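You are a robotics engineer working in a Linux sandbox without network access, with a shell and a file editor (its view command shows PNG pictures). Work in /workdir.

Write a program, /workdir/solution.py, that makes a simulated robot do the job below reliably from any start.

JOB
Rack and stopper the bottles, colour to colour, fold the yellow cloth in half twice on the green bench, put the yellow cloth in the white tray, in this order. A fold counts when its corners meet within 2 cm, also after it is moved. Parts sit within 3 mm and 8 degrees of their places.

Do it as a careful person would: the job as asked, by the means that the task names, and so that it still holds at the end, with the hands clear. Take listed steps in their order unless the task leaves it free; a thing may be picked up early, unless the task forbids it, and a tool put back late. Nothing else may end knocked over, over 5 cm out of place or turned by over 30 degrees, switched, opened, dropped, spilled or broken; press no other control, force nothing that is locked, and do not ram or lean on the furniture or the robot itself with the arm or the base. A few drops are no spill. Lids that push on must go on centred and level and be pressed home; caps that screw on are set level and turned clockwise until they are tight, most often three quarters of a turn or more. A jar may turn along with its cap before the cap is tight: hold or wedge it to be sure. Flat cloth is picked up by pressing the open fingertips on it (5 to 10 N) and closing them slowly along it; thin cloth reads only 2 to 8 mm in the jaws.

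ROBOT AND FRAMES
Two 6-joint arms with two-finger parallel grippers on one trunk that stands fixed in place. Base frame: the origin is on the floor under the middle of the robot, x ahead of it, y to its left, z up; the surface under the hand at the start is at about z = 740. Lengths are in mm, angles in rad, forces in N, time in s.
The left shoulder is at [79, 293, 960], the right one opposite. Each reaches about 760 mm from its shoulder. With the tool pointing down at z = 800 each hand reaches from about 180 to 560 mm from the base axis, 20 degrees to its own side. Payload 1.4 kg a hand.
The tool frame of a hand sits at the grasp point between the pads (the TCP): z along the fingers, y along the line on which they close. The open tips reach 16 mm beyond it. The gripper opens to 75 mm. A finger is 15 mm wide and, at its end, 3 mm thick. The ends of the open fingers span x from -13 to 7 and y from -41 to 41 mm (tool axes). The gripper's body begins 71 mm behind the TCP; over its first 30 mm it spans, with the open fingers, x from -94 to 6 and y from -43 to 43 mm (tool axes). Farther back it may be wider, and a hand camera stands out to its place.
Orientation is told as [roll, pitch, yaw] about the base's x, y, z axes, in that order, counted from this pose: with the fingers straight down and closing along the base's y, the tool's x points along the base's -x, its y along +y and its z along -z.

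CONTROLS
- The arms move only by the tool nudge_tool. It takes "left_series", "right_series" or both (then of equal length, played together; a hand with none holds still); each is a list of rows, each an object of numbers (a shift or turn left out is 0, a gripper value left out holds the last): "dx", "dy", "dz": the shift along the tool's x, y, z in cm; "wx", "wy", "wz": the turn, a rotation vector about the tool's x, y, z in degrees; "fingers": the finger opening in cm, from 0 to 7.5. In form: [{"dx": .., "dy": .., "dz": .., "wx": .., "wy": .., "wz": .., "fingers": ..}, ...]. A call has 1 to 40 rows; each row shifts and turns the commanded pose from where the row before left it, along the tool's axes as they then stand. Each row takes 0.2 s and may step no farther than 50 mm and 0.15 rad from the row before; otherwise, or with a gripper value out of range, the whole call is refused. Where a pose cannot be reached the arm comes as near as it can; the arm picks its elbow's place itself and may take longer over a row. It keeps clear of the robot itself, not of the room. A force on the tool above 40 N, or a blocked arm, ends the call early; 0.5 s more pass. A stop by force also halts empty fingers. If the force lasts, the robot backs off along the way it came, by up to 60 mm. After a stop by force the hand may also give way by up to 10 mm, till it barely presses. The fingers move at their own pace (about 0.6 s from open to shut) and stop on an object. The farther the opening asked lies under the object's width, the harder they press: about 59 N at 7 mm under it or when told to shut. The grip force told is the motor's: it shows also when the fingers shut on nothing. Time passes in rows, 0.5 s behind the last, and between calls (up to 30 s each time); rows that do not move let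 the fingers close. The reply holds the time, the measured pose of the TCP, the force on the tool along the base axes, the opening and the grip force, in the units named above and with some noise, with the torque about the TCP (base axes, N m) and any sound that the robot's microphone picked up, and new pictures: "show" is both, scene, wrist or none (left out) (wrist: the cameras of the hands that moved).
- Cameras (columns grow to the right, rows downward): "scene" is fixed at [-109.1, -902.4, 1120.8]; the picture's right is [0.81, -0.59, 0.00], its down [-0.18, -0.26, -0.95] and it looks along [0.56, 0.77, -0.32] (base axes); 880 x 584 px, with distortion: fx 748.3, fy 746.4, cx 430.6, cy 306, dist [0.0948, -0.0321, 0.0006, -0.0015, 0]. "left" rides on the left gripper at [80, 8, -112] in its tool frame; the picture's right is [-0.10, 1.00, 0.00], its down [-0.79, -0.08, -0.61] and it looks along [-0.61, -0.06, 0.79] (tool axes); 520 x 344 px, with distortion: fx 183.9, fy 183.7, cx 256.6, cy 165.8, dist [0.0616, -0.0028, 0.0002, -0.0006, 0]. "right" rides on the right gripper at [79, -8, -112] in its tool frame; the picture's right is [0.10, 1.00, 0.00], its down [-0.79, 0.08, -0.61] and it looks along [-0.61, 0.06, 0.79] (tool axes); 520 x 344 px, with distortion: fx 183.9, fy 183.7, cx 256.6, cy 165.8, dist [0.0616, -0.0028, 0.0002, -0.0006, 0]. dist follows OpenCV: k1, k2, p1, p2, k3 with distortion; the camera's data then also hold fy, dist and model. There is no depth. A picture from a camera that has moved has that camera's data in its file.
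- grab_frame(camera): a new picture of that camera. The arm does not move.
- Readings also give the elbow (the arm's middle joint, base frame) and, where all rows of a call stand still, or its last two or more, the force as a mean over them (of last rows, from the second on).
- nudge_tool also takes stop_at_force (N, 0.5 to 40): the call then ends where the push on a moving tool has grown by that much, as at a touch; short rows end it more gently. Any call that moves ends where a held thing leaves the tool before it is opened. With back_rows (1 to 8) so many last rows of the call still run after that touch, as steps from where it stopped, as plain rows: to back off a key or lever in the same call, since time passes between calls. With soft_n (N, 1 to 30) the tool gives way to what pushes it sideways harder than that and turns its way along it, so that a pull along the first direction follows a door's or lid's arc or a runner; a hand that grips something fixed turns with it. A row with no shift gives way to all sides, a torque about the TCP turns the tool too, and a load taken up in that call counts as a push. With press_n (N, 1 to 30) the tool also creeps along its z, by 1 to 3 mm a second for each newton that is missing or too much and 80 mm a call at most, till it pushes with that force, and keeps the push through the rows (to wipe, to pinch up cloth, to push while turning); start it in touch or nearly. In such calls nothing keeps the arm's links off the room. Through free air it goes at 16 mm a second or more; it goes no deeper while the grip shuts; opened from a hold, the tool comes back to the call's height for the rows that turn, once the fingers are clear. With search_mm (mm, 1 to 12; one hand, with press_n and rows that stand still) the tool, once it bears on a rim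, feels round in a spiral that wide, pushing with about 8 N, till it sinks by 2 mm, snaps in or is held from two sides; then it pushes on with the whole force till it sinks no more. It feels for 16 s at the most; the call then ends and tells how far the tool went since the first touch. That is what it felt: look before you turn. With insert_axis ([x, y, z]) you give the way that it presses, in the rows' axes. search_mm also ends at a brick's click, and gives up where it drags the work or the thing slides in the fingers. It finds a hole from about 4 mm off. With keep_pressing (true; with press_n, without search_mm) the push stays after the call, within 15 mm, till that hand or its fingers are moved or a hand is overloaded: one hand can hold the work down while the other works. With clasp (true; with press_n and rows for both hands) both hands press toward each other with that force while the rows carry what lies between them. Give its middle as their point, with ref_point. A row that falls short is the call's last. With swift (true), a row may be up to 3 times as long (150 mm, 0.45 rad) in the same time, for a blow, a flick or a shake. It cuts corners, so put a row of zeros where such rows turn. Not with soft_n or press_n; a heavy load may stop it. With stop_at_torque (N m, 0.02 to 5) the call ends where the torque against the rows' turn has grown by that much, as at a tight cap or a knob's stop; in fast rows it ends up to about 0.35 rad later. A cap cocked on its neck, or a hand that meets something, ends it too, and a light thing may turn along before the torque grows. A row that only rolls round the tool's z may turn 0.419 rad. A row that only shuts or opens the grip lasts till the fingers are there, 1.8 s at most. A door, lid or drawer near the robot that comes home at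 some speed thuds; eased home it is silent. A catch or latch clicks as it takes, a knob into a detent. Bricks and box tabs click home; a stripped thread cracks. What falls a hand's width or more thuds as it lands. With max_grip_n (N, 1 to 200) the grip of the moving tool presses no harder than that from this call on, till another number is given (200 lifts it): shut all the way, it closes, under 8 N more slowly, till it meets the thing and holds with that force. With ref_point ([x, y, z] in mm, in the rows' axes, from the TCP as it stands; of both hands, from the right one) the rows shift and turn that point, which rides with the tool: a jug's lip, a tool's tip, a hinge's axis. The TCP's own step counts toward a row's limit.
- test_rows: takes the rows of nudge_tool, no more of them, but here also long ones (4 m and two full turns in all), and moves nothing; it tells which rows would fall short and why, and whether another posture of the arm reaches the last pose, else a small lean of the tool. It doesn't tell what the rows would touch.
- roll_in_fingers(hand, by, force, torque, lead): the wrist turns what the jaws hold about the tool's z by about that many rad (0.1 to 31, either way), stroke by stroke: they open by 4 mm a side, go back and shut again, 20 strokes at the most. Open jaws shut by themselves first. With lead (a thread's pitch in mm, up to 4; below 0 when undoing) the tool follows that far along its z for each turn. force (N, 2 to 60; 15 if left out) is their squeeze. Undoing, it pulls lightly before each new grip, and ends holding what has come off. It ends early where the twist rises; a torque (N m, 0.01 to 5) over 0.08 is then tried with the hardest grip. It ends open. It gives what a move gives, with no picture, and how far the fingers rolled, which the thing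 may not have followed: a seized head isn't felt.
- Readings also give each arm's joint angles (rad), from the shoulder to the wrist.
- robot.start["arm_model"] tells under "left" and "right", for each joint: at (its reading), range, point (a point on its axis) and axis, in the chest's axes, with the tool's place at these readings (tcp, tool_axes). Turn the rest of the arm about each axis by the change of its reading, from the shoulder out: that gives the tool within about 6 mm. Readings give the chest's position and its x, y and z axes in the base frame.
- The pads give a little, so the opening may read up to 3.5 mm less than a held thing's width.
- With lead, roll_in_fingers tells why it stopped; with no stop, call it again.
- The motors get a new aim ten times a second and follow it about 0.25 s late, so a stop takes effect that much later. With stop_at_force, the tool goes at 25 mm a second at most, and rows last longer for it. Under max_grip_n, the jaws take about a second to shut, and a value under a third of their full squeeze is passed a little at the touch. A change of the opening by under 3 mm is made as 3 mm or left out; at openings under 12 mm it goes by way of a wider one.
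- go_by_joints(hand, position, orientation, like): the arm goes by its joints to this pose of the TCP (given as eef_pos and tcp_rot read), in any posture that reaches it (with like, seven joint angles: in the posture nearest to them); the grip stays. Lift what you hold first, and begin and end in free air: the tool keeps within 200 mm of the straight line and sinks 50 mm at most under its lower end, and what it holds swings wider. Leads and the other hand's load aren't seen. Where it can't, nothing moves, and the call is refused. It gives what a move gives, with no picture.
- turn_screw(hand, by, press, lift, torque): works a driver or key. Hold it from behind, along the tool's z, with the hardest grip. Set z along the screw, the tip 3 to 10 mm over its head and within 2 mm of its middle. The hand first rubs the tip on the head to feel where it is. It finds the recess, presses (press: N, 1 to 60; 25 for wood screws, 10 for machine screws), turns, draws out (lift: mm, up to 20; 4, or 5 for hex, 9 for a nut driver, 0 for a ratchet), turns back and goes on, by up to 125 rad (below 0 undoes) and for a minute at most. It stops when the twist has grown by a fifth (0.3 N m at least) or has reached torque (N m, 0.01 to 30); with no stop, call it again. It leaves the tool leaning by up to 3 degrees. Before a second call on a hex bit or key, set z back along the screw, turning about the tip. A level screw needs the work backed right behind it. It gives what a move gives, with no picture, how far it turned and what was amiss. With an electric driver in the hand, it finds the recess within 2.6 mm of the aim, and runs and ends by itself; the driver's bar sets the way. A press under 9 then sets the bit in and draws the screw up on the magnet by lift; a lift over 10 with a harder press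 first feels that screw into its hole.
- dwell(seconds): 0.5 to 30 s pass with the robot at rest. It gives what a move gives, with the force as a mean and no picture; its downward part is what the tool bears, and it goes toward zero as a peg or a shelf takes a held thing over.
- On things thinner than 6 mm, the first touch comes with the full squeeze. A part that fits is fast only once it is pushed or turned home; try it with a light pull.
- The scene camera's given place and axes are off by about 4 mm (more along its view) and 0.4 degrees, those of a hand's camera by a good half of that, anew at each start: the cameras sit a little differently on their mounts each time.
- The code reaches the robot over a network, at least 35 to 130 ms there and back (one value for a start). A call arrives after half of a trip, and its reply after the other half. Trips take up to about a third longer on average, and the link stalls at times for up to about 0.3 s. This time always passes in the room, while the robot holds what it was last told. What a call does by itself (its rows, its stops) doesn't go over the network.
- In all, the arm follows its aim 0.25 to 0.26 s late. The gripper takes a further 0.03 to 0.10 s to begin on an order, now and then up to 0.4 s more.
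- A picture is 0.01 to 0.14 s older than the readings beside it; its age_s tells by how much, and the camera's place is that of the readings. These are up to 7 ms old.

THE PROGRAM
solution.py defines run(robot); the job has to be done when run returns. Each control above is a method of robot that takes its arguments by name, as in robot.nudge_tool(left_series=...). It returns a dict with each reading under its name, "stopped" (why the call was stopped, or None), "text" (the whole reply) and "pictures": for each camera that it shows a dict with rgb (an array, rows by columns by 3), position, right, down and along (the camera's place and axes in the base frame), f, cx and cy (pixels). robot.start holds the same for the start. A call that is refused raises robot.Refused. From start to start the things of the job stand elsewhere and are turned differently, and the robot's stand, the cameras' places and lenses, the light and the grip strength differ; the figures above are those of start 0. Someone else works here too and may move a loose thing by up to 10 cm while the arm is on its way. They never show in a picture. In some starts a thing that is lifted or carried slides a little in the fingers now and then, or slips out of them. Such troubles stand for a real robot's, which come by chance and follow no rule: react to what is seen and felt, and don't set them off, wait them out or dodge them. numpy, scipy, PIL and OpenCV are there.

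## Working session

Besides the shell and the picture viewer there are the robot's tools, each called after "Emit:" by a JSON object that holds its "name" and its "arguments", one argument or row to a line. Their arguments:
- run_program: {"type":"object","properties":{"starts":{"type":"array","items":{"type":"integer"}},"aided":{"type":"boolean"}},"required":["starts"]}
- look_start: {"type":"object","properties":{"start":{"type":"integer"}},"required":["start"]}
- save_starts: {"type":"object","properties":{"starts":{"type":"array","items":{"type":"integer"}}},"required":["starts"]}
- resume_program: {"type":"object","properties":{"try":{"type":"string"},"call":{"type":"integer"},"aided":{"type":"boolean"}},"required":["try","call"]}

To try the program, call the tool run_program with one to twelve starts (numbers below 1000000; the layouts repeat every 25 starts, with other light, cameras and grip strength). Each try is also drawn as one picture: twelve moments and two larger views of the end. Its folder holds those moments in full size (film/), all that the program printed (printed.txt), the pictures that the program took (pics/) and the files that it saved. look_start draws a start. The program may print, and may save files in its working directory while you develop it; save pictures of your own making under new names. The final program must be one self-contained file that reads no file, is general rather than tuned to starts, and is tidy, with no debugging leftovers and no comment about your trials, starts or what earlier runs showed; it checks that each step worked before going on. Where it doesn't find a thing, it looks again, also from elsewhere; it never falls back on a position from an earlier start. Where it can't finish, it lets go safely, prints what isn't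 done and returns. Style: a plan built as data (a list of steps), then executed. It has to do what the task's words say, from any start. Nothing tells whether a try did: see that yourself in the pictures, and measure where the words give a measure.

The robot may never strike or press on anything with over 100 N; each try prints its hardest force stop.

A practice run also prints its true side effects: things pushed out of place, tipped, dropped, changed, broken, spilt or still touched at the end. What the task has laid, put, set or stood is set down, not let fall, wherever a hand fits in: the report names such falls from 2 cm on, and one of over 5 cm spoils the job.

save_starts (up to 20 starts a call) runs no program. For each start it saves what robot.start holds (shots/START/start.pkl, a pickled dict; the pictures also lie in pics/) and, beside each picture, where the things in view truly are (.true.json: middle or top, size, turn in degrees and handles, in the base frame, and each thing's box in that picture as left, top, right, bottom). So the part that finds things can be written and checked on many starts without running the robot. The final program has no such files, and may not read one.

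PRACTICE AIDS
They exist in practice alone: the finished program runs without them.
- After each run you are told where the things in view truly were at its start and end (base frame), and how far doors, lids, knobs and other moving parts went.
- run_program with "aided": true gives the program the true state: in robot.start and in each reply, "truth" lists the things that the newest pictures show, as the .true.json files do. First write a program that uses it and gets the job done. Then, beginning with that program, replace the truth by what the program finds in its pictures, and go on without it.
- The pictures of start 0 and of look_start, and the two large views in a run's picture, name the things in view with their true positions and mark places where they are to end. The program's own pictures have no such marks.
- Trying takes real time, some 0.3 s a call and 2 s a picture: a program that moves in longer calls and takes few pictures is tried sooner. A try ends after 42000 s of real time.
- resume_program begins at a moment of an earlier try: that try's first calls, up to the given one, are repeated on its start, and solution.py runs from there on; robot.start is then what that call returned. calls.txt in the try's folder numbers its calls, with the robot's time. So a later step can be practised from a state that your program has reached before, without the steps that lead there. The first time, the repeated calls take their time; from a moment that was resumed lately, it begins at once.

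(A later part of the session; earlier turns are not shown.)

```bash
cd /workdir/dev; cat m1_base.py m2_*.py
```

```text
"""Rack and stopper three bottles, fold a cloth twice and lay it in a tray."""
from contextlib import suppress
from typing import Callable, NamedTuple

import cv2
import numpy as np
from scipy.ndimage import gaussian_filter1d, map_coordinates
from scipy.spatial.transform import Rotation

BENCH = 740.0
UP = np.array([0.0, 0.0, 1.0])
FINGERS_DOWN = np.diag([-1.0, 1.0, -1.0])
SIDES = ("left", "right")
COLOURS = ("red", "blue", "black")


class Trouble(Exception):
    """A step did not work out."""


# ---------------------------------------------------------------- geometry

def turn(vector):
    return cv2.Rodrigues(np.array(vector, float))[0]


def turn_of(matrix):
    return Rotation.from_matrix(matrix).as_rotvec()


def pose(position, axes=np.eye(3)):
    frame = np.eye(4)
    frame[:3, :3], frame[:3, 3] = axes, position
    return frame


def inverse(frame):
    return pose(-frame[:3, :3].T @ frame[:3, 3], frame[:3, :3].T)


def apply(frame, points):
    return np.asarray(points, float) @ frame[:3, :3].T + frame[:3, 3]


def shifted(frame, shift, rotation=(0, 0, 0)):
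    """The frame moved, and turned about its own origin, in the outer axes."""
    return pose(frame[:3, 3] + shift, turn(rotation) @ frame[:3, :3])


def gap(a, b):
    """Shift and turn that lead from frame a to frame b."""
    return np.r_[b[:3, 3] - a[:3, 3], turn_of(b[:3, :3] @ a[:3, :3].T)]


def unit(vectors):
    return vectors / np.maximum(np.linalg.norm(vectors, axis=-1, keepdims=True), 1e-9)


def bearing(vector):
    return float(np.degrees(np.arctan2(vector[1], vector[0])))


def aim(tilt, heading, roll=0.0):
    """Tool axes with the fingers leaning toward a heading and, by roll, to its left; they close across it."""
    return Rotation.from_euler("yxz", [-tilt, roll, heading], degrees=True).as_matrix() @ FINGERS_DOWN


def toward(heading):
    return np.array([np.cos(np.radians(heading)), np.sin(np.radians(heading))])


def circle(radius, height, angles):
    return np.c_[radius * np.cos(angles), radius * np.sin(angles), np.full(len(angles), height)]


def line(a, b, step=30.0, rows=None):
    """Poses from a to b, about a step apart, that ease in and out."""
    way = gap(a, b)
    length = max(np.linalg.norm(way[:3]), 300 * np.linalg.norm(way[3:]))
    rows = rows or int(np.ceil(1.3 * length / step)) + 1
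    time = np.arange(1, rows + 1) / rows
    share = 0.4 * time + 0.6 * time * time * (3 - 2 * time)
    return [shifted(a, s * way[:3], s * way[3:]) for s in share]


# ---------------------------------------------------------------- arms

class Arm:
    """One arm: its joints, what its readings are off by, and how it trails its command."""

    JOINTS = [0, 1, 3, 4, 5, 6]
    OFFSET, SAG, BASE, SLACK, MOUNT = slice(0, 6), slice(6, 9), slice(9, 15), slice(15, 21), slice(21, 27)
    SPREAD = np.r_[np.radians([1.5, 2, 2, 4, 2.5, 2.5]), np.radians([0.7, 0.7, 0.7]),
                   5, 5, 6, np.radians([0.7, 0.7, 0.3]),
                   1.2, 1.2, 1.2, np.radians([0.3, 0.3, 0.3]),
                   1.5, 1.5, 1.5, np.radians([0.2, 0.2, 0.2])]
    STIFFNESS = np.array([80e3, 80e3, 80e3, 40e3, 10e3, 10e3])
    FRICTION = np.radians([0.28, 0.75, 0.75, 0.55, 0.35, 0.35])

    def __init__(self, side, start):
        model = start["arm_model"][side]
        chest = pose(start["chest position"], np.array(start["chest axes"]).T)
        self.side = side
        self.home = np.array(model["at"])[self.JOINTS]
        self.range = np.array(model["range"])[self.JOINTS]
        self.points = apply(chest, np.array(model["point"])[self.JOINTS])
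        self.axes = unit(np.array(model["axis"])[self.JOINTS] @ chest[:3, :3].T)
        self.tool = chest @ pose(model["tcp"], Rotation.from_matrix(np.array(model["tool_axes"]).T).as_matrix())
        self.base = self.points[0]
        self.error = np.zeros(len(self.SPREAD))
        # The readings are nearly right in position in the middle of the reach, whatever the joints' offsets.
        middle = pose(self.base + [400, 0, -100], FINGERS_DOWN)
        self.trim = np.c_[self.jacobian(self.solve(middle, self.home)[0])[1][:3],
                          np.cross(np.eye(3), middle[:3, 3] - self.base).T]
        self.lag = np.array([-self.FRICTION, self.FRICTION])
        self.take(start)
        self.command = self.accepted = self.read
        self.lead = np.zeros(6)
        self.adrift = False
        self.push = self.push_wanted = 0.0
        self.load = None

    def take(self, reply):
        side = self.side
        self.q = np.array(reply[side + "_joint angles"])[self.JOINTS]
        self.read = pose(reply[side + "_eef_pos"],
                         Rotation.from_euler("xyz", reply[side + "_tcp_rot"]).as_matrix() @ FINGERS_DOWN)
        self.q = self.solve(self.read, self.q)[0]
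        self.width = reply[side + "_grip_width"]
        self.force = np.array(reply[side + "_contact_force"])

    def chain(self, q):
        """The tool's pose at these joint angles, and each joint's point and axis."""
        frame, points, axes = np.eye(4), [], []
        for point, axis, angle in zip(self.points, self.axes, q - self.home):
            points.append(frame[:3, :3] @ point + frame[:3, 3])
            axes.append(frame[:3, :3] @ axis)
            rotation = turn(axis * angle)
            frame = frame @ pose(point - rotation @ point, rotation)
        return frame @ self.tool, np.array(points), np.array(axes)

    def jacobian(self, q):
        tool, points, axes = self.chain(q)
        return tool, np.vstack([np.cross(axes, tool[:3, 3] - points).T, axes.T])

    def solve(self, goal, q):
        """Joint angles that read as this pose, and how far they fall short."""
        weight = np.array([1, 1, 1, 200, 200, 200])
        for _ in range(40):
            tool, jacobian = self.jacobian(q)
            miss = gap(tool, goal) * weight
            if np.linalg.norm(miss) < 0.02:
                break
            jacobian = jacobian * weight[:, None]
            change = jacobian.T @ np.linalg.solve(jacobian @ jacobian.T + 20 * np.eye(6), miss)
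            q = np.clip(q + change * min(1, 0.3 / np.abs(change).max()), *self.range.T)
        return q, np.linalg.norm(miss)

    def truly(self, q, error=None):
        """Where the tool truly is when the joints read q."""
        error = self.error if error is None else error
        tool, points, _ = self.chain(q)
        outward = unit((points[3] - self.base) * [1, 1, 0])
        levers = np.array([(points[3] - points[1]) / 400, (points[2] - points[3]) / 250,
                           (points[3] - tool[:3, 3]) / 150]) @ outward
        sag = np.r_[0, levers * error[self.SAG], 0, 0]
        tool = self.chain(q + error[self.OFFSET] + sag)[0]
        base, slack = error[self.BASE], error[self.SLACK]
        trim = self.trim @ np.r_[error[self.OFFSET], base[3:]]
        tool = pose(self.base + base[:3] - trim, turn(base[3:])) @ pose(-self.base) @ tool
        return shifted(tool, slack[:3], slack[3:])

    @property
    def pose(self):
        return self.truly(self.q)

    def joints_for(self, goal, q=None):
        """Joint readings at which the tool truly has this pose, and how far they fall short."""
        q, miss = self.q if q is None else q, 0.0
        for _ in range(3):
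            q, miss = self.solve(self.chain(q)[0] @ inverse(self.truly(q)) @ goal, q)
        return q, miss

    def room(self, goal):
        """How far, in degrees, the joints stay from their limits and from a stretched elbow."""
        seed = self.home.copy()
        seed[0] = self.axes[0, 2] * np.radians(self.heading_to(goal[:3, 3]))
        q, miss = self.joints_for(goal, seed)
        if miss > 1:
            return -miss
        return float(np.degrees(min(np.min(q - self.range[:, 0]), np.min(self.range[:, 1] - q), q[2] - 0.35)))

    def heading_to(self, point):
        return bearing(np.asarray(point)[:2] - self.base[:2])

    def rows_to(self, postures, leads):
        """Rows for nudge_tool that command these postures, with the push changing evenly to the one wanted."""
        rows, command = [], self.command
        pushes = np.linspace(self.push, self.push_wanted, len(postures) + 1)[1:]
        self.push = self.push_wanted
        for q, lead, push in zip(postures, leads, pushes):
            goal = self.chain(q + lead - push * self.jacobian(q)[1][2] / self.STIFFNESS)[0]
            step = inverse(command) @ goal
            shift, rotation = step[:3, 3], turn_of(step[:3, :3])
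            excess = max(np.linalg.norm(shift) / 49, np.linalg.norm(rotation) / 0.147, 1)
            shift, rotation = shift / excess, rotation / excess
            command = command @ pose(shift, turn(rotation))
            rows.append(dict(zip(("dx", "dy", "dz", "wx", "wy", "wz"),
                                 map(float, np.r_[shift / 10, np.degrees(rotation)]))))
        self.command = command
        return rows

    def plan(self, path):
        """Postures along a path, each with the lead that makes up for the joints' friction."""
        postures, leads, q, lead = [], [], self.q, self.lead
        for goal in path:
            last, (q, miss) = q, self.joints_for(goal, q)
            if miss > 2 or q[2] < min(0.45, last[2]):
                raise Trouble(f"the {self.side} arm cannot reach {goal[:3, 3].round()}")
            share = np.minimum(np.abs(q - last) / np.radians(0.15), 1)
            lead = lead + share * (np.where(q > last, self.lag[1], self.lag[0]) - lead)
            postures.append(q)
            leads.append(lead)
        return postures, leads

    def stretch(self):
        """How far each joint's command lies beyond its reading."""
        return self.solve(self.command, self.q)[0] - self.q

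    def learn(self, motion):
        """Note how the joints trailed in a free move that ended with this motion."""
        if self.adrift:
            self.command, self.adrift = self.chain(self.q + self.lead)[0], False
        stretch = self.stretch()
        for joint in np.flatnonzero(np.abs(motion) > np.radians(0.4)):
            way = int(motion[joint] > 0)
            change = np.clip(stretch[joint] - self.lag[way, joint], -0.012, 0.012)
            self.lag[way, joint] += 0.5 * change
            self.lag[1 - way, joint] += 0.15 * change


# ---------------------------------------------------------------- pictures

FINGER_TIP = np.array([[6, 0, 16], [6, 3, 16], [-8, 0, 16], [6, 8, -15], [6, 0, -15], [-24, 0, -15]])
FINGER_ROOT = np.array([[6, 8, -15], [6, 0, -15], [-24, 0, -15], [6, 24, -50], [6, 27, -66], [6, 0, -66],
                        [-88, 0, -66]])
PALM = np.array([[8, -64, -60], [8, 64, -60], [8, -45, -105], [8, 45, -105], [-30, -45, -150], [-30, 45, -150]])
EDGE_WEIGHTS = {"red": (1, -0.6, -0.6), "blue": (-1, -0.1, 0.8), "black": (-0.4, -0.4, -0.3),
                "white": (1.5, -1.6, 0.1), "yellow": (1, -0.3, -0.7)}
BENCH_COLOUR = np.array([127.0, 150.0, 135.0])
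WORK_AREA = np.array([[220.0, -700.0], [730.0, 620.0]])


def in_work_area(points):
    return np.all((points[:, :2] > WORK_AREA[0]) & (points[:, :2] < WORK_AREA[1]), axis=1)


def ramp(values, low, high):
    return np.clip((values - low) / (high - low), 0, 1)


def sample(image, pixels):
    return map_coordinates(image, [pixels[..., 1], pixels[..., 0]], order=1, mode="nearest")


class View:
    """A picture, the pose of its camera and what of it the grippers hide."""

    def __init__(self, picture, gains=1.0):
        axes = np.column_stack([picture["right"], picture["down"], picture["along"]])
        self.given = pose(picture["position"], Rotation.from_matrix(axes).as_matrix())
        self.camera = self.given
        self.focal = np.array([picture["f"], picture.get("fy", picture["f"])])
        self.centre = np.array([picture["cx"], picture["cy"]])
        self.distortion = np.array(picture.get("dist", np.zeros(5)), float)
        self.rgb = self.balanced(np.asarray(picture["rgb"]), gains)
        self.hidden = np.zeros(self.rgb.shape[:2], np.uint8)
        red, green, blue = cv2.GaussianBlur(self.rgb, (0, 0), 0.6).transpose(2, 0, 1)
        total = red + green + blue + 30
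        self.shares = {
            "red": ramp((red - np.maximum(green, blue) - abs(green - blue)) / total, 0.05, 0.13),
            "blue": ramp((blue - np.maximum(red, green)) / total, 0.025, 0.08),
            "yellow": ramp((np.minimum(red, green) - blue) / total, 0.07, 0.13) * (red > 0.95 * green),
        }
        plain = 1 - np.maximum(self.shares["red"], self.shares["blue"])
        self.shares["black"] = ramp(np.maximum(np.maximum(red, green), blue), 95, 73) * plain
        self.shares["green"] = ramp((green - np.maximum(red, blue)) / total, 0.005, 0.02)
        self.shares["white"] = (ramp((green - red) / total, 0.038, 0.018) * ramp(green, 70, 100)
                                * plain * (1 - self.shares["yellow"]))

    @staticmethod
    def balanced(rgb, gains):
        """The picture with its brightness and colour cast set by the green bench; what is overexposed stays white."""
        red, green, blue = (rgb * gains).transpose(2, 0, 1)
        bench = (green > 1.09 * red) & (green > 1.03 * blue) & (green > 70)
        if bench.mean() > 0.02:
            gains = np.clip(BENCH_COLOUR / np.median(rgb[bench], axis=0), 0.7 * gains, 1.45 * gains)
        return np.minimum(rgb * gains, 250 * np.min(gains)).astype(np.float32)

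    @property
    def eye(self):
        return self.camera[:3, 3]

    def project(self, points, camera=None):
        camera = self.camera if camera is None else camera
        local = (np.asarray(points, float) - camera[:3, 3]) @ camera[:3, :3]
        depth = np.maximum(local[..., 2], 1.0)
        x, y = local[..., 0] / depth, local[..., 1] / depth
        k1, k2, p1, p2, k3 = self.distortion
        square = np.minimum(x * x + y * y, 4.0)
        radial = 1 + square * (k1 + square * (k2 + square * k3))
        return np.stack([x * radial + 2 * p1 * x * y + p2 * (square + 2 * x * x),
                         y * radial + 2 * p2 * x * y + p1 * (square + 2 * y * y)], -1) * self.focal + self.centre

    def rays(self, pixels):
        matrix = np.array([[self.focal[0], 0, self.centre[0]], [0, self.focal[1], self.centre[1]], [0, 0, 1]])
        flat = cv2.undistortPoints(np.asarray(pixels, float).reshape(-1, 1, 2), matrix, self.distortion)
        return np.c_[flat.reshape(-1, 2), np.ones(len(flat))] @ self.camera[:3, :3].T

    def on_plane(self, pixels, height):
        rays = self.rays(pixels)
        return self.eye + rays * ((height - self.eye[2]) / np.minimum(rays[:, 2], -1e-3))[:, None]

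    def hide(self, points, margin=2):
        """Mark the convex hull of these points as hidden."""
        points = points[(points - self.eye) @ self.camera[:3, 2] > 10]
        if len(points) > 2:
            hull = cv2.convexHull(np.clip(self.project(points), -4000, 4000).round().astype(np.int32))
            cv2.fillConvexPoly(self.hidden, hull, 1)
            cv2.polylines(self.hidden, [hull], True, 1, 2 * margin)

    def hide_gripper(self, tool, width, margin=2):
        for hull in (FINGER_TIP, FINGER_ROOT):
            for side in (-1, 1):
                self.hide(apply(tool, (hull + [0, width / 2, 0]) * [1, side, 1]), margin)
        self.hide(apply(tool, PALM), margin)

    def shows(self, pixels):
        size = np.array(self.hidden.shape[::-1])
        inside = np.all((pixels > 2) & (pixels < size - 3), axis=-1)
        cells = np.clip(pixels, 0, size - 1).round().astype(int)
        return inside & (self.hidden[cells[..., 1], cells[..., 0]] == 0)

    def edges(self, colour, points, inward, reach):
        """Look across an outline for the colour's edge: its pixels, normals and where there was one."""
        pixels = self.project(points)
        along = unit(self.project(points + 0.2 * np.cross(inward, unit(points - self.eye))) - pixels)
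        normals = along[:, ::-1] * [-1, 1]
        normals *= np.sign(np.sum((self.project(points + 0.2 * inward) - pixels) * normals, 1))[:, None]
        steps = np.arange(-reach - 1.5, reach + 1.51, 0.25)
        across = pixels[:, None] + steps[None, :, None] * normals[:, None]
        image = self.rgb @ np.array(EDGE_WEIGHTS[colour], np.float32)
        profile = sum(sample(image, across + k * along[:, None]) for k in (-1, 0, 1)) / 3
        slope = 4 * gaussian_filter1d(profile, 2.6, axis=1, order=1, mode="nearest")
        best, each = np.argmax(slope[:, 6:-6], 1) + 6, np.arange(len(points))
        before, peak, after = slope[each, best - 1], slope[each, best], slope[each, best + 1]
        offset = steps[best] + 0.125 * np.clip((before - after) / np.minimum(before - 2 * peak + after, -1e-6), -1, 1)
        found = pixels + offset[:, None] * normals
        sharp = (peak > (3.5 if colour == "white" else 6)) & (peak >= before) & (peak >= after)
        coloured = sample(self.shares[colour], found + 1.5 * normals) > 0.25
        return found, normals, sharp & coloured & self.shows(found)

    def cloth_rim(self, height=BENCH + 2):
        """The rim of the yellow patches on the bench, and where it is the cloth's own and not cut off."""
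        patch = cv2.morphologyEx(((self.shares["yellow"] > 0.5) & (self.hidden == 0)).astype(np.uint8),
                                 cv2.MORPH_OPEN, np.ones((2, 2)))
        blind = cv2.dilate(self.hidden, np.ones((7, 7)), borderValue=1)
        points, own = [np.zeros((0, 3))], [np.zeros(0, bool)]
        for contour in cv2.findContours(patch, cv2.RETR_EXTERNAL, cv2.CHAIN_APPROX_NONE)[0]:
            if cv2.contourArea(contour) > 150:
                rim = self.on_plane(contour[:, 0], height)
                if np.mean(in_work_area(rim)) > 0.8:
                    points.append(rim)
                    own.append(blind[contour[:, 0, 1], contour[:, 0, 0]] == 0)
        return np.vstack(points), np.concatenate(own)

    def cloth_corner(self, rim, own, diagonal):
        """The pixel of the cloth's corner that lies farthest along this diagonal; None if it is not in sight."""
        tip = rim[np.argmax(rim[:, :2] @ diagonal)]
        distance = np.linalg.norm(rim - tip, axis=1)
        if not own[distance < 15].all() or np.linalg.norm(tip - self.eye) > 3.5 * (self.eye[2] - BENCH):
            return None
        across, normals, offsets = np.cross(UP, np.r_[diagonal, 0]), [], []
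        for side in (-1, 1):
            leg = rim[own & (distance > 10) & (distance < 40) & (side * (rim - tip) @ across > 0)]
            if len(leg) < 4:
                return None
            along = unit(np.mean(leg - tip, axis=0))
            points, inward = tip + np.arange(6, 40, 2)[:, None] * along, side * np.cross(UP, along)
            pixels, sides, good = self.edges("yellow", points, np.tile(inward, (len(points), 1)), 3)
            good &= sample(self.shares["green"], pixels - 4 * sides) > 0.4
            if good.sum() < 7:
                return None
            found = self.on_plane(pixels[good], tip[2])[:, :2].astype(np.float32)
            dx, dy, x, y = cv2.fitLine(found, cv2.DIST_HUBER, 0, 0.01, 0.01).ravel()
            normals.append([-dy, dx])
            offsets.append(dx * y - dy * x)
        if abs(np.linalg.det(normals)) < 0.7:
            return None
        corner = np.r_[np.linalg.solve(normals, offsets), tip[2]]
        return self.project(corner) if np.linalg.norm(corner - tip) < 12 else None


def colour_gains(picture):
    """The gains that give the bench, the greenest wide thing in the work area, its usual colour."""
    rgb = cv2.GaussianBlur(np.asarray(picture["rgb"], np.float32), (0, 0), 1.5)
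    rows, columns = np.nonzero(rgb[..., 1] > 60)
    colours = rgb[rows, columns][in_work_area(View(picture).on_plane(np.c_[columns, rows], BENCH))]
    greenness = colours[:, 1] / np.maximum(colours[:, 0], 1.06 * colours[:, 2])
    return BENCH_COLOUR / np.median(colours[greenness > np.percentile(greenness, 90) - 0.06], axis=0)


# ---------------------------------------------------------------- things

RING_OUTER, RING_INNER, RING_FLOOR, RING_TOP = 28.8, 23.35, 10.0, 26.0
BOTTLE_RADIUS, BAND_LOW, BAND_HIGH, BOTTLE_SHOULDER, BOTTLE_TOP, NECK_RADIUS = 22.3, 20.0, 30.1, 42.0, 78.0, 8.5
HEAD_RADIUS, HEAD_LOW, HEAD_HIGH, STOPPER_TOP = 8.25, 13.4, 28.2, 42.0
TRAY_HALF, TRAY_RIM, TRAY_FLOOR = np.array([135.0, 120.0]), 24.0, 4.0
DIAGONALS = {"near right": (-1, -1), "far right": (1, -1), "far left": (1, 1), "near left": (-1, 1)}


class Thing:
    """A rigid thing on the bench; place is the x, y, z of its foot and its turn about z."""

    SOLIDS = {"ring": [(RING_OUTER, RING_TOP)], "stopper": [(HEAD_RADIUS, HEAD_HIGH), (2.5, STOPPER_TOP)],
              "bottle": [(BOTTLE_RADIUS, BOTTLE_SHOULDER), (NECK_RADIUS, BOTTLE_TOP)], "tray": []}
    LEVEL = {"ring": RING_TOP, "bottle": 25.0, "stopper": 21.0, "tray": 15.0}

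    def __init__(self, kind, colour):
        self.kind, self.colour = kind, colour
        self.name = f"{colour} {kind}"
        self.place = np.array([0, 0, BENCH + (TRAY_FLOOR if kind in ("bottle", "stopper") else 0), 0.0])
        self.known = self.seen = self.held = False
        self.seat = self.guest = None
        self.sightings = 0

    @property
    def foot(self):
        return self.place[:3].copy()

    @property
    def frame(self):
        return pose(self.place[:3], turn(UP * self.place[3]))

    def outline(self, eye):
        """Points on the edges of its colour as seen from eye, and the way into the colour, in its frame."""
        return joined(self.tray_edges(eye) if self.kind == "tray" else self.round_edges(eye), eye)

    def round_edges(self, eye):
        distance, toward = np.hypot(eye[0], eye[1]), np.arctan2(eye[1], eye[0])
        angles = np.radians(np.arange(-176, 180, 16 if self.kind == "stopper" else 8))
        facing = np.cos(angles)

        def arc(radius, height, where, outward, upward):
            radial = circle(1, 0, toward + angles[where])
            return radial * radius + UP * height, np.cross(UP, radial), outward * radial + upward * UP

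        def flanks(radius, low, high):
            half = np.arccos(min(radius / distance, 1))
            radial = circle(1, 0, toward + np.repeat([-half, half], 4))
            return radial * radius + np.tile(np.linspace(low + 3, high - 3, 4), 2)[:, None] * UP, UP, -radial

        if self.kind == "bottle":
            near = facing > BOTTLE_RADIUS / distance + 0.12
            return [arc(BOTTLE_RADIUS, BAND_LOW, near, 0, 1), arc(BOTTLE_RADIUS, BAND_HIGH, near, 0, -1)]
        if self.kind == "stopper":
            return [arc(HEAD_RADIUS, HEAD_LOW, facing > HEAD_RADIUS / distance + 0.1, -1, 1),
                    arc(HEAD_RADIUS, HEAD_HIGH, (facing < 0) & (facing > -0.8), -1, -1),
                    flanks(HEAD_RADIUS, HEAD_LOW, HEAD_HIGH)]
        near = facing - RING_OUTER / distance
        pieces = [arc(RING_OUTER, RING_FLOOR, near > 0.05, -1, 1), arc(RING_OUTER, RING_TOP, near < -0.05, -1, -1)]
        if distance > 2.5 * RING_OUTER:
            pieces.append(flanks(RING_OUTER, RING_FLOOR, RING_TOP))
        if self.guest is None:
            for height, other in ((RING_TOP, RING_FLOOR), (RING_FLOOR, RING_TOP)):
                rim = circle(RING_INNER, height, toward + angles)
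                through = eye + (rim - eye) * (other - eye[2]) / (height - eye[2])
                pieces.append(arc(RING_INNER, height, np.hypot(*through.T[:2]) < RING_INNER - 1.5, 1, 0))
        return pieces

    @staticmethod
    def tray_edges(eye):
        pieces = []
        for axis in (0, 1):
            for side in (-1, 1):
                outward, along = side * np.eye(3)[axis], np.eye(3)[1 - axis]
                stations = np.linspace(-1, 1, 16)[:, None] * (TRAY_HALF[1 - axis] - 20)
                if eye @ outward - TRAY_HALF[axis] < 0.35 * eye[2]:
                    pieces.append((outward * TRAY_HALF[axis] + stations * along + UP * TRAY_RIM, along, -outward))
        return pieces

    def hides(self, points, eye, frame=None):
        """Which of these points lie behind it."""
        back = inverse(self.frame if frame is None else frame)
        eye, covered = apply(back, eye), np.zeros(len(points), bool)
        rays = apply(back, points) - eye
        square = np.sum(rays[:, :2] ** 2, 1) + 1e-9
        nearest = -(rays[:, :2] @ eye[:2]) / square
        miss = np.sum((eye[:2] + nearest[:, None] * rays[:, :2]) ** 2, 1)
        for radius, top in self.SOLIDS[self.kind]:
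            half = np.sqrt(np.maximum((radius + 0.7) ** 2 - miss, 0) / square)
            enter, leave = np.maximum(nearest - half, 0), np.minimum(nearest + half, 1)
            heights = eye[2] + np.array([enter, leave]) * rays[:, 2]
            covered |= (enter < leave) & (heights.min(0) < top + 0.7) & (heights.max(0) > 0)
        return covered


class Load:
    """A thing in the fingers and its pose in the tool frame."""

    def __init__(self, thing, frame):
        self.thing, self.frame = thing, frame
        self.cover = np.diag(np.square([0.5, 0.5, 0.5, 0.008, 0.012, 0.008]))
        self.seen = self.slid = False


def finger_outline(width, eye):
    """Points on the outline of both fingertips in the tool frame, and the way into the fingers."""
    depths, pieces = np.linspace(12, -6, 7), []
    edges = [(np.c_[np.full(7, 6.7), np.linspace(2.8, 6.0, 7), depths], (0, 0.15, -1), (0, -1, 0)),
             (np.c_[np.linspace(-8.0, -22.2, 7), np.zeros(7), depths], (-0.7, 0, -1), (0, 1, 0)),
             (np.array([[5.7, 1.2, 16], [5.7, 1.8, 16]]), (0, 1, 0), (-1, 0, 0))]
    for points, along, hint in edges:
        for mirror in np.array([[1, 1, 1], [1, -1, 1]]):
            pieces.append(((points + [0, width / 2, 0]) * mirror, along * mirror, hint * mirror))
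    return joined(pieces, eye)


def joined(pieces, eye):
    """One outline from pieces of points, their direction and a hint at the inner side."""
    points, along, hint = (np.vstack([np.broadcast_to(piece[k], piece[0].shape) for piece in pieces])
                           for k in range(3))
    inward = unit(np.cross(along, points - eye))
    return points, inward * np.sign(np.sum(inward * hint, 1))[:, None]


def match(view, thing, points, inward, shifts, least=0.6):
    """How well the outline, moved by each shift, parts the thing's colour from the rest; 0 to 1."""
    depth = max(9.0 if thing.kind == "tray" else 2.2, 1.3 * np.linalg.norm(points.mean(0) - view.eye) / view.focal[0])
    inner, outer = (view.project(points + side * depth * inward + shifts[:, None]) for side in (1, -1))
    shown = view.shows(inner) & view.shows(outer)
    share = view.shares[thing.colour]
    contrast = (sample(share, inner) * (1 - sample(share, outer))) * shown
    return contrast.sum(1) / np.maximum(shown.sum(1), least * len(points))


def filled(view, frame):
    """Whether a tray in this place would show no bench on its floor."""
    pixels = view.project(apply(frame, grid(1, 0.2) * [*TRAY_HALF - 25, 0]))
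    pixels = pixels[view.shows(pixels)]
    return len(pixels) > 50 and np.mean(sample(view.shares["white"] + view.shares["yellow"], pixels) > 0.5) > 0.93


def grid(reach, step):
    steps = np.arange(-reach, reach + step / 2, step)
    x, y = np.meshgrid(steps, steps)
    return np.c_[x.ravel(), y.ravel(), np.zeros(x.size)]
```

```bash
cd /workdir/dev; cat m3_*.py
```

```text
# ---------------------------------------------------------------- the world as estimated

class World:
    """A Kalman filter over the arms' errors and the things' places, fed by the hands' pictures."""

    EDGE_NOISE = 0.45

    def __init__(self, arms, pictures):
        self.arms = arms
        self.gains = {arm: colour_gains(pictures[side]) for side, arm in arms.items()}
        self.things = {thing.name: thing for thing in
                       [Thing(kind, colour) for kind in ("ring", "bottle", "stopper") for colour in COLOURS]
                       + [Thing("tray", "white")]}
        self.corners = [Thing("corner", name) for name in DIAGONALS]
        landmarks = list(self.things.values()) + self.corners
        self.state = np.concatenate([arm.error for arm in arms.values()] + [thing.place for thing in landmarks])
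        self.cover = np.eye(len(self.state))
        self.slots, start = {}, 0
        for arm in arms.values():
            slot = self.slots[arm] = np.arange(start, start + len(arm.error))
            arm.error = self.state[start:slot[-1] + 1]
            self.cover[slot, slot] = arm.SPREAD ** 2
            start += len(slot)
        for thing in landmarks:
            self.slots[thing] = np.arange(start, start + 4)
            thing.place = self.state[start:start + 4]
            start += 4
        self.last = {arm: arm.read for arm in arms.values()}
        self.mounted = set()
        self.cloth_edge = self.cloth_rim = self.flat_size = None
        self.forget_cloth()

    def __getitem__(self, name):
        return self.things[name]

    def put(self, thing, place, spread, height_spread=0.3):
        """Forget what was known of a thing's place and assume this one."""
        slot = self.slots[thing]
        thing.place[:len(place)] = place
        self.cover[slot, :] = self.cover[:, slot] = 0
        self.cover[slot, slot] = np.square([spread, spread, height_spread, 0.3])
        thing.known = True

    def unseat(self, thing):
        """The thing is not where it was put; it may be anywhere near."""
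        if thing.seat is not None:
            thing.seat.guest, thing.seat = None, None
            self.put(thing, np.r_[thing.foot[:2], BENCH + TRAY_FLOOR], 15, 2.0)

    def age(self, arm):
        """The play in an arm changes as it moves; things may creep a little."""
        way = gap(self.last[arm], arm.read)
        self.last[arm] = arm.read
        kept = 0.99 * np.exp(-(np.linalg.norm(way[:3]) + 200 * np.linalg.norm(way[3:])) / 120)
        slot = self.slots[arm][arm.SLACK]
        self.state[slot] *= kept
        self.cover[slot, :] *= kept
        self.cover[:, slot] *= kept
        self.cover[slot, slot] += (1 - kept ** 2) * arm.SPREAD[arm.SLACK] ** 2
        for thing in list(self.things.values()) + self.corners:
            slot = self.slots[thing][:2]
            self.cover[slot, slot] += (0.1 if thing.seat is None else 0.3) ** 2

    @staticmethod
    def camera(arm, view, error=None):
        mount = (arm.error if error is None else error)[arm.MOUNT]
        return arm.truly(arm.q, error) @ shifted(inverse(arm.read) @ view.given, mount[:3], mount[3:])

    def slopes(self, arm, place_of):
        """How a pose that depends on the arm's errors changes with the state."""
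        here, slopes = place_of(arm.error), np.zeros((6, len(self.state)))
        for k, spread in enumerate(arm.SPREAD):
            error = arm.error.copy()
            error[k] += 0.01 * spread
            slopes[:, self.slots[arm][k]] = gap(here, place_of(error)) / (0.01 * spread)
        return slopes

    @staticmethod
    def pixel_slopes(view, points, normals):
        """How the pixels of these points move along the normals as the points move."""
        pixels = view.project(points)
        return np.column_stack([np.sum((view.project(points + 0.01 * axis) - pixels) * normals, 1) / 0.01
                                for axis in np.eye(3)])

    def linearise(self, view, camera_slopes, thing, local, pixels, normals):
        points = apply(thing.frame, local)
        pull = self.pixel_slopes(view, points, normals)
        slopes = -np.c_[pull, np.cross(points - view.eye, pull)] @ camera_slopes
        slopes[:, self.slots[thing]] += np.c_[pull, np.cross(points - thing.foot, pull)[:, 2]]
        return slopes, np.sum((pixels - view.project(points)) * normals, 1)

    def correct(self, prior, slopes, misses, noise):
        """One Gauss-Newton step from the prior state; returns the covariance that it leaves."""
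        slopes, misses = slopes / noise[:, None], misses / noise
        cover = np.linalg.solve(np.eye(len(prior)) + self.cover @ slopes.T @ slopes, self.cover)
        self.state[:] = prior + cover @ slopes.T @ (misses + slopes @ (self.state - prior))
        return (cover + cover.T) / 2

    def touch(self, arm, point, height, noise=1.0):
        """Take in that this point of the tool rests at a known height."""
        self.age(arm)
        slopes = self.slopes(arm, lambda error: arm.truly(arm.q, error) @ pose(point))[2:3]
        miss = np.array([height - apply(arm.pose, point)[2]])
        self.cover = self.correct(self.state.copy(), slopes, miss, np.array([noise]))

    def outline(self, view, thing, frame=None):
        """The thing's outline in the base frame, without what other things hide."""
        frame = thing.frame if frame is None else frame
        local, inward = thing.outline(apply(inverse(frame), view.eye))
        points = apply(frame, local)
        clear = np.ones(len(points), bool)
        for other in self.things.values():
            if other is not thing and other.known and not other.held and other is not thing.seat:
                clear &= ~other.hides(points, view.eye)
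        for arm in self.arms.values():
            if arm.load and arm.load.thing is not thing:
                clear &= ~arm.load.thing.hides(points, view.eye, arm.pose @ arm.load.frame)
        return points[clear], inward[clear] @ frame[:3, :3].T

    def search_near(self, view, thing, reach):
        """The best place near the one assumed, its score, and what share of the outline is in sight."""
        points, inward = self.outline(view, thing)
        shown = np.sum(view.shows(view.project(points)))
        if shown < (10 if thing.kind == "stopper" else 18):
            return thing.place, 0.0, 0.0
        shifts = grid(reach, max(1.0, reach / 12))
        scores = match(view, thing, points, inward, shifts, 0.8 * shown / len(points))
        best = np.argmax(scores - 0.1 * np.linalg.norm(shifts, axis=1) / reach)
        whole = len(thing.outline(apply(inverse(thing.frame), view.eye))[0])
        return thing.place + np.r_[shifts[best], 0], scores[best], shown / whole

    def search_all(self, view, thing):
        """The best place anywhere on the bench, and its score."""
        rows, columns = np.nonzero((view.shares[thing.colour] > 0.6) & (view.hidden == 0))
        best = (thing.place.copy(), 0.0)
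        if len(rows) < 8:
            return best
        spots = view.on_plane(np.c_[columns, rows], thing.place[2] + thing.LEVEL[thing.kind])[:, :2]
        spots = spots[in_work_area(spots)]
        tray = thing.kind == "tray"
        spots = spots[np.linalg.norm(spots - view.eye[:2], axis=1) < 450]
        if thing.known:
            spots = spots[np.linalg.norm(spots - thing.place[:2], axis=1) < (330 if tray else 160)]
        cells, counts = np.unique(np.round(spots / (70 if tray else 30)), axis=0, return_counts=True)
        shifts = grid(36, 4) if tray else grid(30, 1.5)
        for cell in cells[counts >= (60 if tray else 4)]:
            for angle in np.radians(np.arange(-90, 90, 6)) if tray else [0.0]:
                frame = pose(np.r_[cell * (70 if tray else 30), thing.place[2]], turn(UP * angle))
                local, inward = thing.outline(apply(inverse(frame), view.eye))
                pick = slice(None, None, 1 if thing.kind == "stopper" else 2)
                scores = match(view, thing, apply(frame, local[pick]), inward[pick] @ frame[:3, :3].T, shifts,
                               0.9 if tray else 0.6)
                for other in self.things.values():
                    rides = thing.kind == "ring" and other.seat is not None
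                    if other is not thing and other.known and not (other.held or rides) and other.colour == thing.colour:
                        apart = other.SOLIDS[other.kind][0][0] + thing.SOLIDS[thing.kind][0][0] + 6
                        scores[np.linalg.norm((frame[:3, 3] + shifts - other.foot)[:, :2], axis=1) < apart] = 0
                frame = shifted(frame, shifts[scores.argmax()])
                if scores.max() > best[1] and (not tray or filled(view, frame)):
                    best = np.r_[frame[:3, 3], angle], scores.max()
        return best

    def sight(self, view, thing, camera_slopes):
        """Where the picture roughly shows the thing, or None; a thing that was moved is placed anew."""
        if thing.known:
            spot = apply(thing.frame, [[0, 0, thing.LEVEL[thing.kind]]] * 2)
            pull = self.pixel_slopes(view, spot, np.eye(2))
            slopes = self.linearise(view, camera_slopes, thing, spot - thing.foot, np.zeros((2, 2)), np.eye(2))[0]
            slopes = np.linalg.pinv(pull[:, :2], 1e-3) @ slopes
            doubt = np.sqrt(np.linalg.eigvalsh(slopes @ self.cover @ slopes.T)[-1])
            place, score, in_sight = self.search_near(view, thing, np.clip(3 * doubt + 2, 4, 45))
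            if score > 0.45:
                return place
            if in_sight < 0.6 or thing.seat is not None:
                return None
        if thing.kind in ("bottle", "stopper") and not self[thing.colour + " ring"].known:
            return None
        place, score = self.search_all(view, thing)
        if score < 0.62:
            return None
        moved = thing.known and thing.kind in ("bottle", "stopper")
        thing.sightings = 0
        self.put(thing, place, 100, 2.0 if moved else 0.3)
        while thing.guest:
            thing = thing.guest
            self.put(thing, np.r_[place[:2], thing.place[2]], 3)
        return place

    def observe(self, arm, picture, kinds=("ring", "bottle", "stopper")):
        """Take in a picture of this arm's camera and return its view."""
        self.age(arm)
        view = View(picture, self.gains[arm])
        if arm not in self.mounted and arm.width > 70:
            self.find_mount(arm, view)
        view.camera = self.camera(arm, view)
        view.hide_gripper(arm.pose, arm.width)
        for other in self.arms.values():
            if other is not arm:
                view.hide_gripper(other.pose, other.width, 6)
        camera_slopes = self.slopes(arm, lambda error: self.camera(arm, view, error))
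        sighted = {}
        for thing in self.things.values():
            thing.seen = False
            place = self.sight(view, thing, camera_slopes) if thing.kind in kinds and not thing.held else None
            if place is not None:
                level = np.array([[0, 0, thing.LEVEL[thing.kind]]] * 2)
                sighted[thing] = level, view.project(level + place[:3]), np.eye(2)
        prior, cover = self.state.copy(), self.cover
        for reaches in ((0, 0), (0, 0), (3, 9), (2, 5), (1.5, 3), (1.5, 2)):
            rows = []
            for thing, rough in sighted.items():
                reach = reaches[thing.kind == "tray"]
                marks = self.marks(view, thing, reach) if reach else rough
                thing.seen = marks is not None
                if thing.seen:
                    slopes, misses = self.linearise(view, camera_slopes, thing, *marks)
                    noise = self.EDGE_NOISE * np.hypot(1, 4 * misses / reach) if reach else np.full(2, 1.5)
                    rows.append((slopes, misses, noise * (1.5 if thing.kind == "tray" else 1)))
            if not rows:
                self.state[:], cover = prior, self.cover
                break
            slopes, misses, noise = (np.concatenate(part) for part in zip(*rows))
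            cover = self.correct(prior, slopes, misses, noise)
            view.camera = self.camera(arm, view)
        self.cover = cover
        view.camera = self.camera(arm, view)
        for thing in sighted:
            thing.sightings += thing.seen
        if "corner" in kinds:
            self.find_corners(arm, view, camera_slopes)
        if arm.load:
            self.find_load(arm, view)
        return view

    def forget_cloth(self, heights=(2, 2, 2, 2)):
        """The cloth has been handled: its corners lie elsewhere, about this high over the bench."""
        for corner, height in zip(self.corners, heights):
            corner.known, corner.sightings, corner.place[2] = False, 0, BENCH + height
            corner.rest = height

    @property
    def cloth(self):
        """The x and y of the cloth's corners: near right, far right, far left, near left."""
        return np.array([corner.place[:2] for corner in self.corners])

    @property
    def cloth_known(self):
        return all(corner.known for corner in self.corners)

    def find_corners(self, arm, view, camera_slopes):
        """Take in the corners of the cloth that the picture shows; if it was moved, start anew."""
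        rim, own = view.cloth_rim()
        found = {}
        for corner, diagonal in zip(self.corners, DIAGONALS.values()):
            pixel = view.cloth_corner(rim, own, diagonal) if len(rim) else None
            corner.seen = pixel is not None
            if corner.seen:
                found[corner] = pixel

        def rows(corner):
            slopes, misses = self.linearise(view, camera_slopes, corner, np.zeros((2, 3)), found[corner], np.eye(2))
            blur = (0.4 + 0.15 * corner.rest) * view.focal[0] / np.linalg.norm(corner.foot - view.eye)
            return slopes, misses, np.full(2, np.hypot(0.5, blur))

        for corner in found:
            if corner.known:
                slopes, misses, noise = rows(corner)
                if misses @ np.linalg.solve(slopes @ self.cover @ slopes.T + np.diag(noise ** 2), misses) > 30:
                    self.forget_cloth([each.rest for each in self.corners])
        for corner, pixel in found.items():
            if not corner.known:
                self.put(corner, view.on_plane([pixel], BENCH + corner.rest)[0], 100, 1.5 + 0.4 * corner.rest)
            corner.sightings += 1
        prior, cover = self.state.copy(), self.cover
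        for _ in range(3 if found else 0):
            cover = self.correct(prior, *(np.concatenate(part) for part in zip(*map(rows, found))))
            view.camera = self.camera(arm, view)
        self.cover = cover

    def find_mount(self, arm, view):
        """Tell from the fingertips in its picture how the camera sits on the hand."""
        prior, slot = self.state.copy(), self.slots[arm][arm.MOUNT]
        for reach in (6.0, 4.0, 2.0, 1.5):
            view.camera = inverse(arm.pose) @ self.camera(arm, view)
            points, inward = finger_outline(arm.width, view.eye)
            pixels, normals, good = view.edges("black", points, inward, reach)
            pull = self.pixel_slopes(view, points, normals)
            slopes = np.zeros((len(points), len(prior)))
            slopes[:, slot] = -np.c_[pull, np.cross(points - view.eye, pull)]
            misses = np.sum((pixels - view.project(points)) * normals, 1)
            noise = np.where(good, 0.4, 1e3) * np.sqrt(1 + (misses / (0.4 * reach)) ** 2)
            cover = self.correct(prior, slopes, misses, noise)
        if np.mean(good & (np.abs(misses) < 0.5)) > 0.8:
            self.cover = cover
            self.mounted.add(arm)
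        else:
            self.state[:] = prior

    def find_load(self, arm, view):
        """Measure how the held thing sits in the fingers; it may have slid."""
        load, tool = arm.load, arm.pose
        thing, middle = load.thing, UP * load.thing.LEVEL[load.thing.kind]
        centred, best = load.frame @ pose(middle), None
        shifts = grid(12, 0.75)[:, [0, 2, 1]]
        for swing in np.radians([0, -8, 8, -16, 16, -25, 25]):
            frame = shifted(centred, 0, [0, swing, 0])
            points, inward = self.outline(view, thing, tool @ frame @ pose(-middle))
            if len(points):
                scores = match(view, thing, points, inward, shifts @ tool[:3, :3].T)
                scores -= 0.012 * np.linalg.norm(shifts, axis=1) + 0.4 * abs(swing)
                if best is None or scores.max() > best[0]:
                    best = scores.max(), shifted(frame, shifts[scores.argmax()])
        load.seen = load.slid = False
        if best is None or best[0] < 0.25:
            return
        downward = np.r_[tool[2, :3] * [1, 0, 1], 0, 0, 0]
        loose = np.diag(np.square([1, 0.3, 1, 0.005, 0.08, 0.005])) + 4 ** 2 * np.outer(downward, downward)
        for cover in (load.cover + 1e-4 * loose, load.cover + loose):
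            frame = best[1]
            for reach in (2.5, 1.5, 1.5, 1.5):
                marks = self.marks(view, thing, reach, tool @ frame @ pose(-middle))
                if marks is None:
                    break
                points = apply(tool @ frame, marks[0] - middle)
                pull = self.pixel_slopes(view, points, marks[2]) @ tool[:3, :3]
                slopes = np.c_[pull, np.cross((marks[0] - middle) @ frame[:3, :3].T, pull)]
                misses = np.sum((marks[1] - view.project(points)) * marks[2], 1)
                noise = self.EDGE_NOISE * np.sqrt(1 + (misses / (0.25 * reach)) ** 2)
                weighted = slopes / noise[:, None]
                after = np.linalg.inv(np.linalg.inv(cover) + weighted.T @ weighted)
                change = after @ weighted.T @ ((misses + slopes @ gap(centred, frame)) / noise)
                frame = shifted(centred, change[:3], change[3:])
            load.seen = marks is not None
            if load.seen and (load.slid or change @ np.linalg.solve(cover, change) < 9):
                load.frame, load.cover = frame @ pose(-middle), after + np.diag(np.square([0.15] * 3 + [0.003] * 3))
                return
            load.slid = True

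    def marks(self, view, thing, reach, frame=None):
        """The edges found for a thing: points in its frame, pixels and normals; None if too few."""
        frame = thing.frame if frame is None else frame
        points, inward = self.outline(view, thing, frame)
        shown = view.shows(view.project(points))
        if shown.sum() < 6:
            return None
        pixels, normals, good = view.edges(thing.colour, points[shown], inward[shown], reach)
        if good.sum() < max(6, 0.45 * shown.sum()):
            return None
        return apply(inverse(frame), points[shown][good]), pixels[good], normals[good]
```

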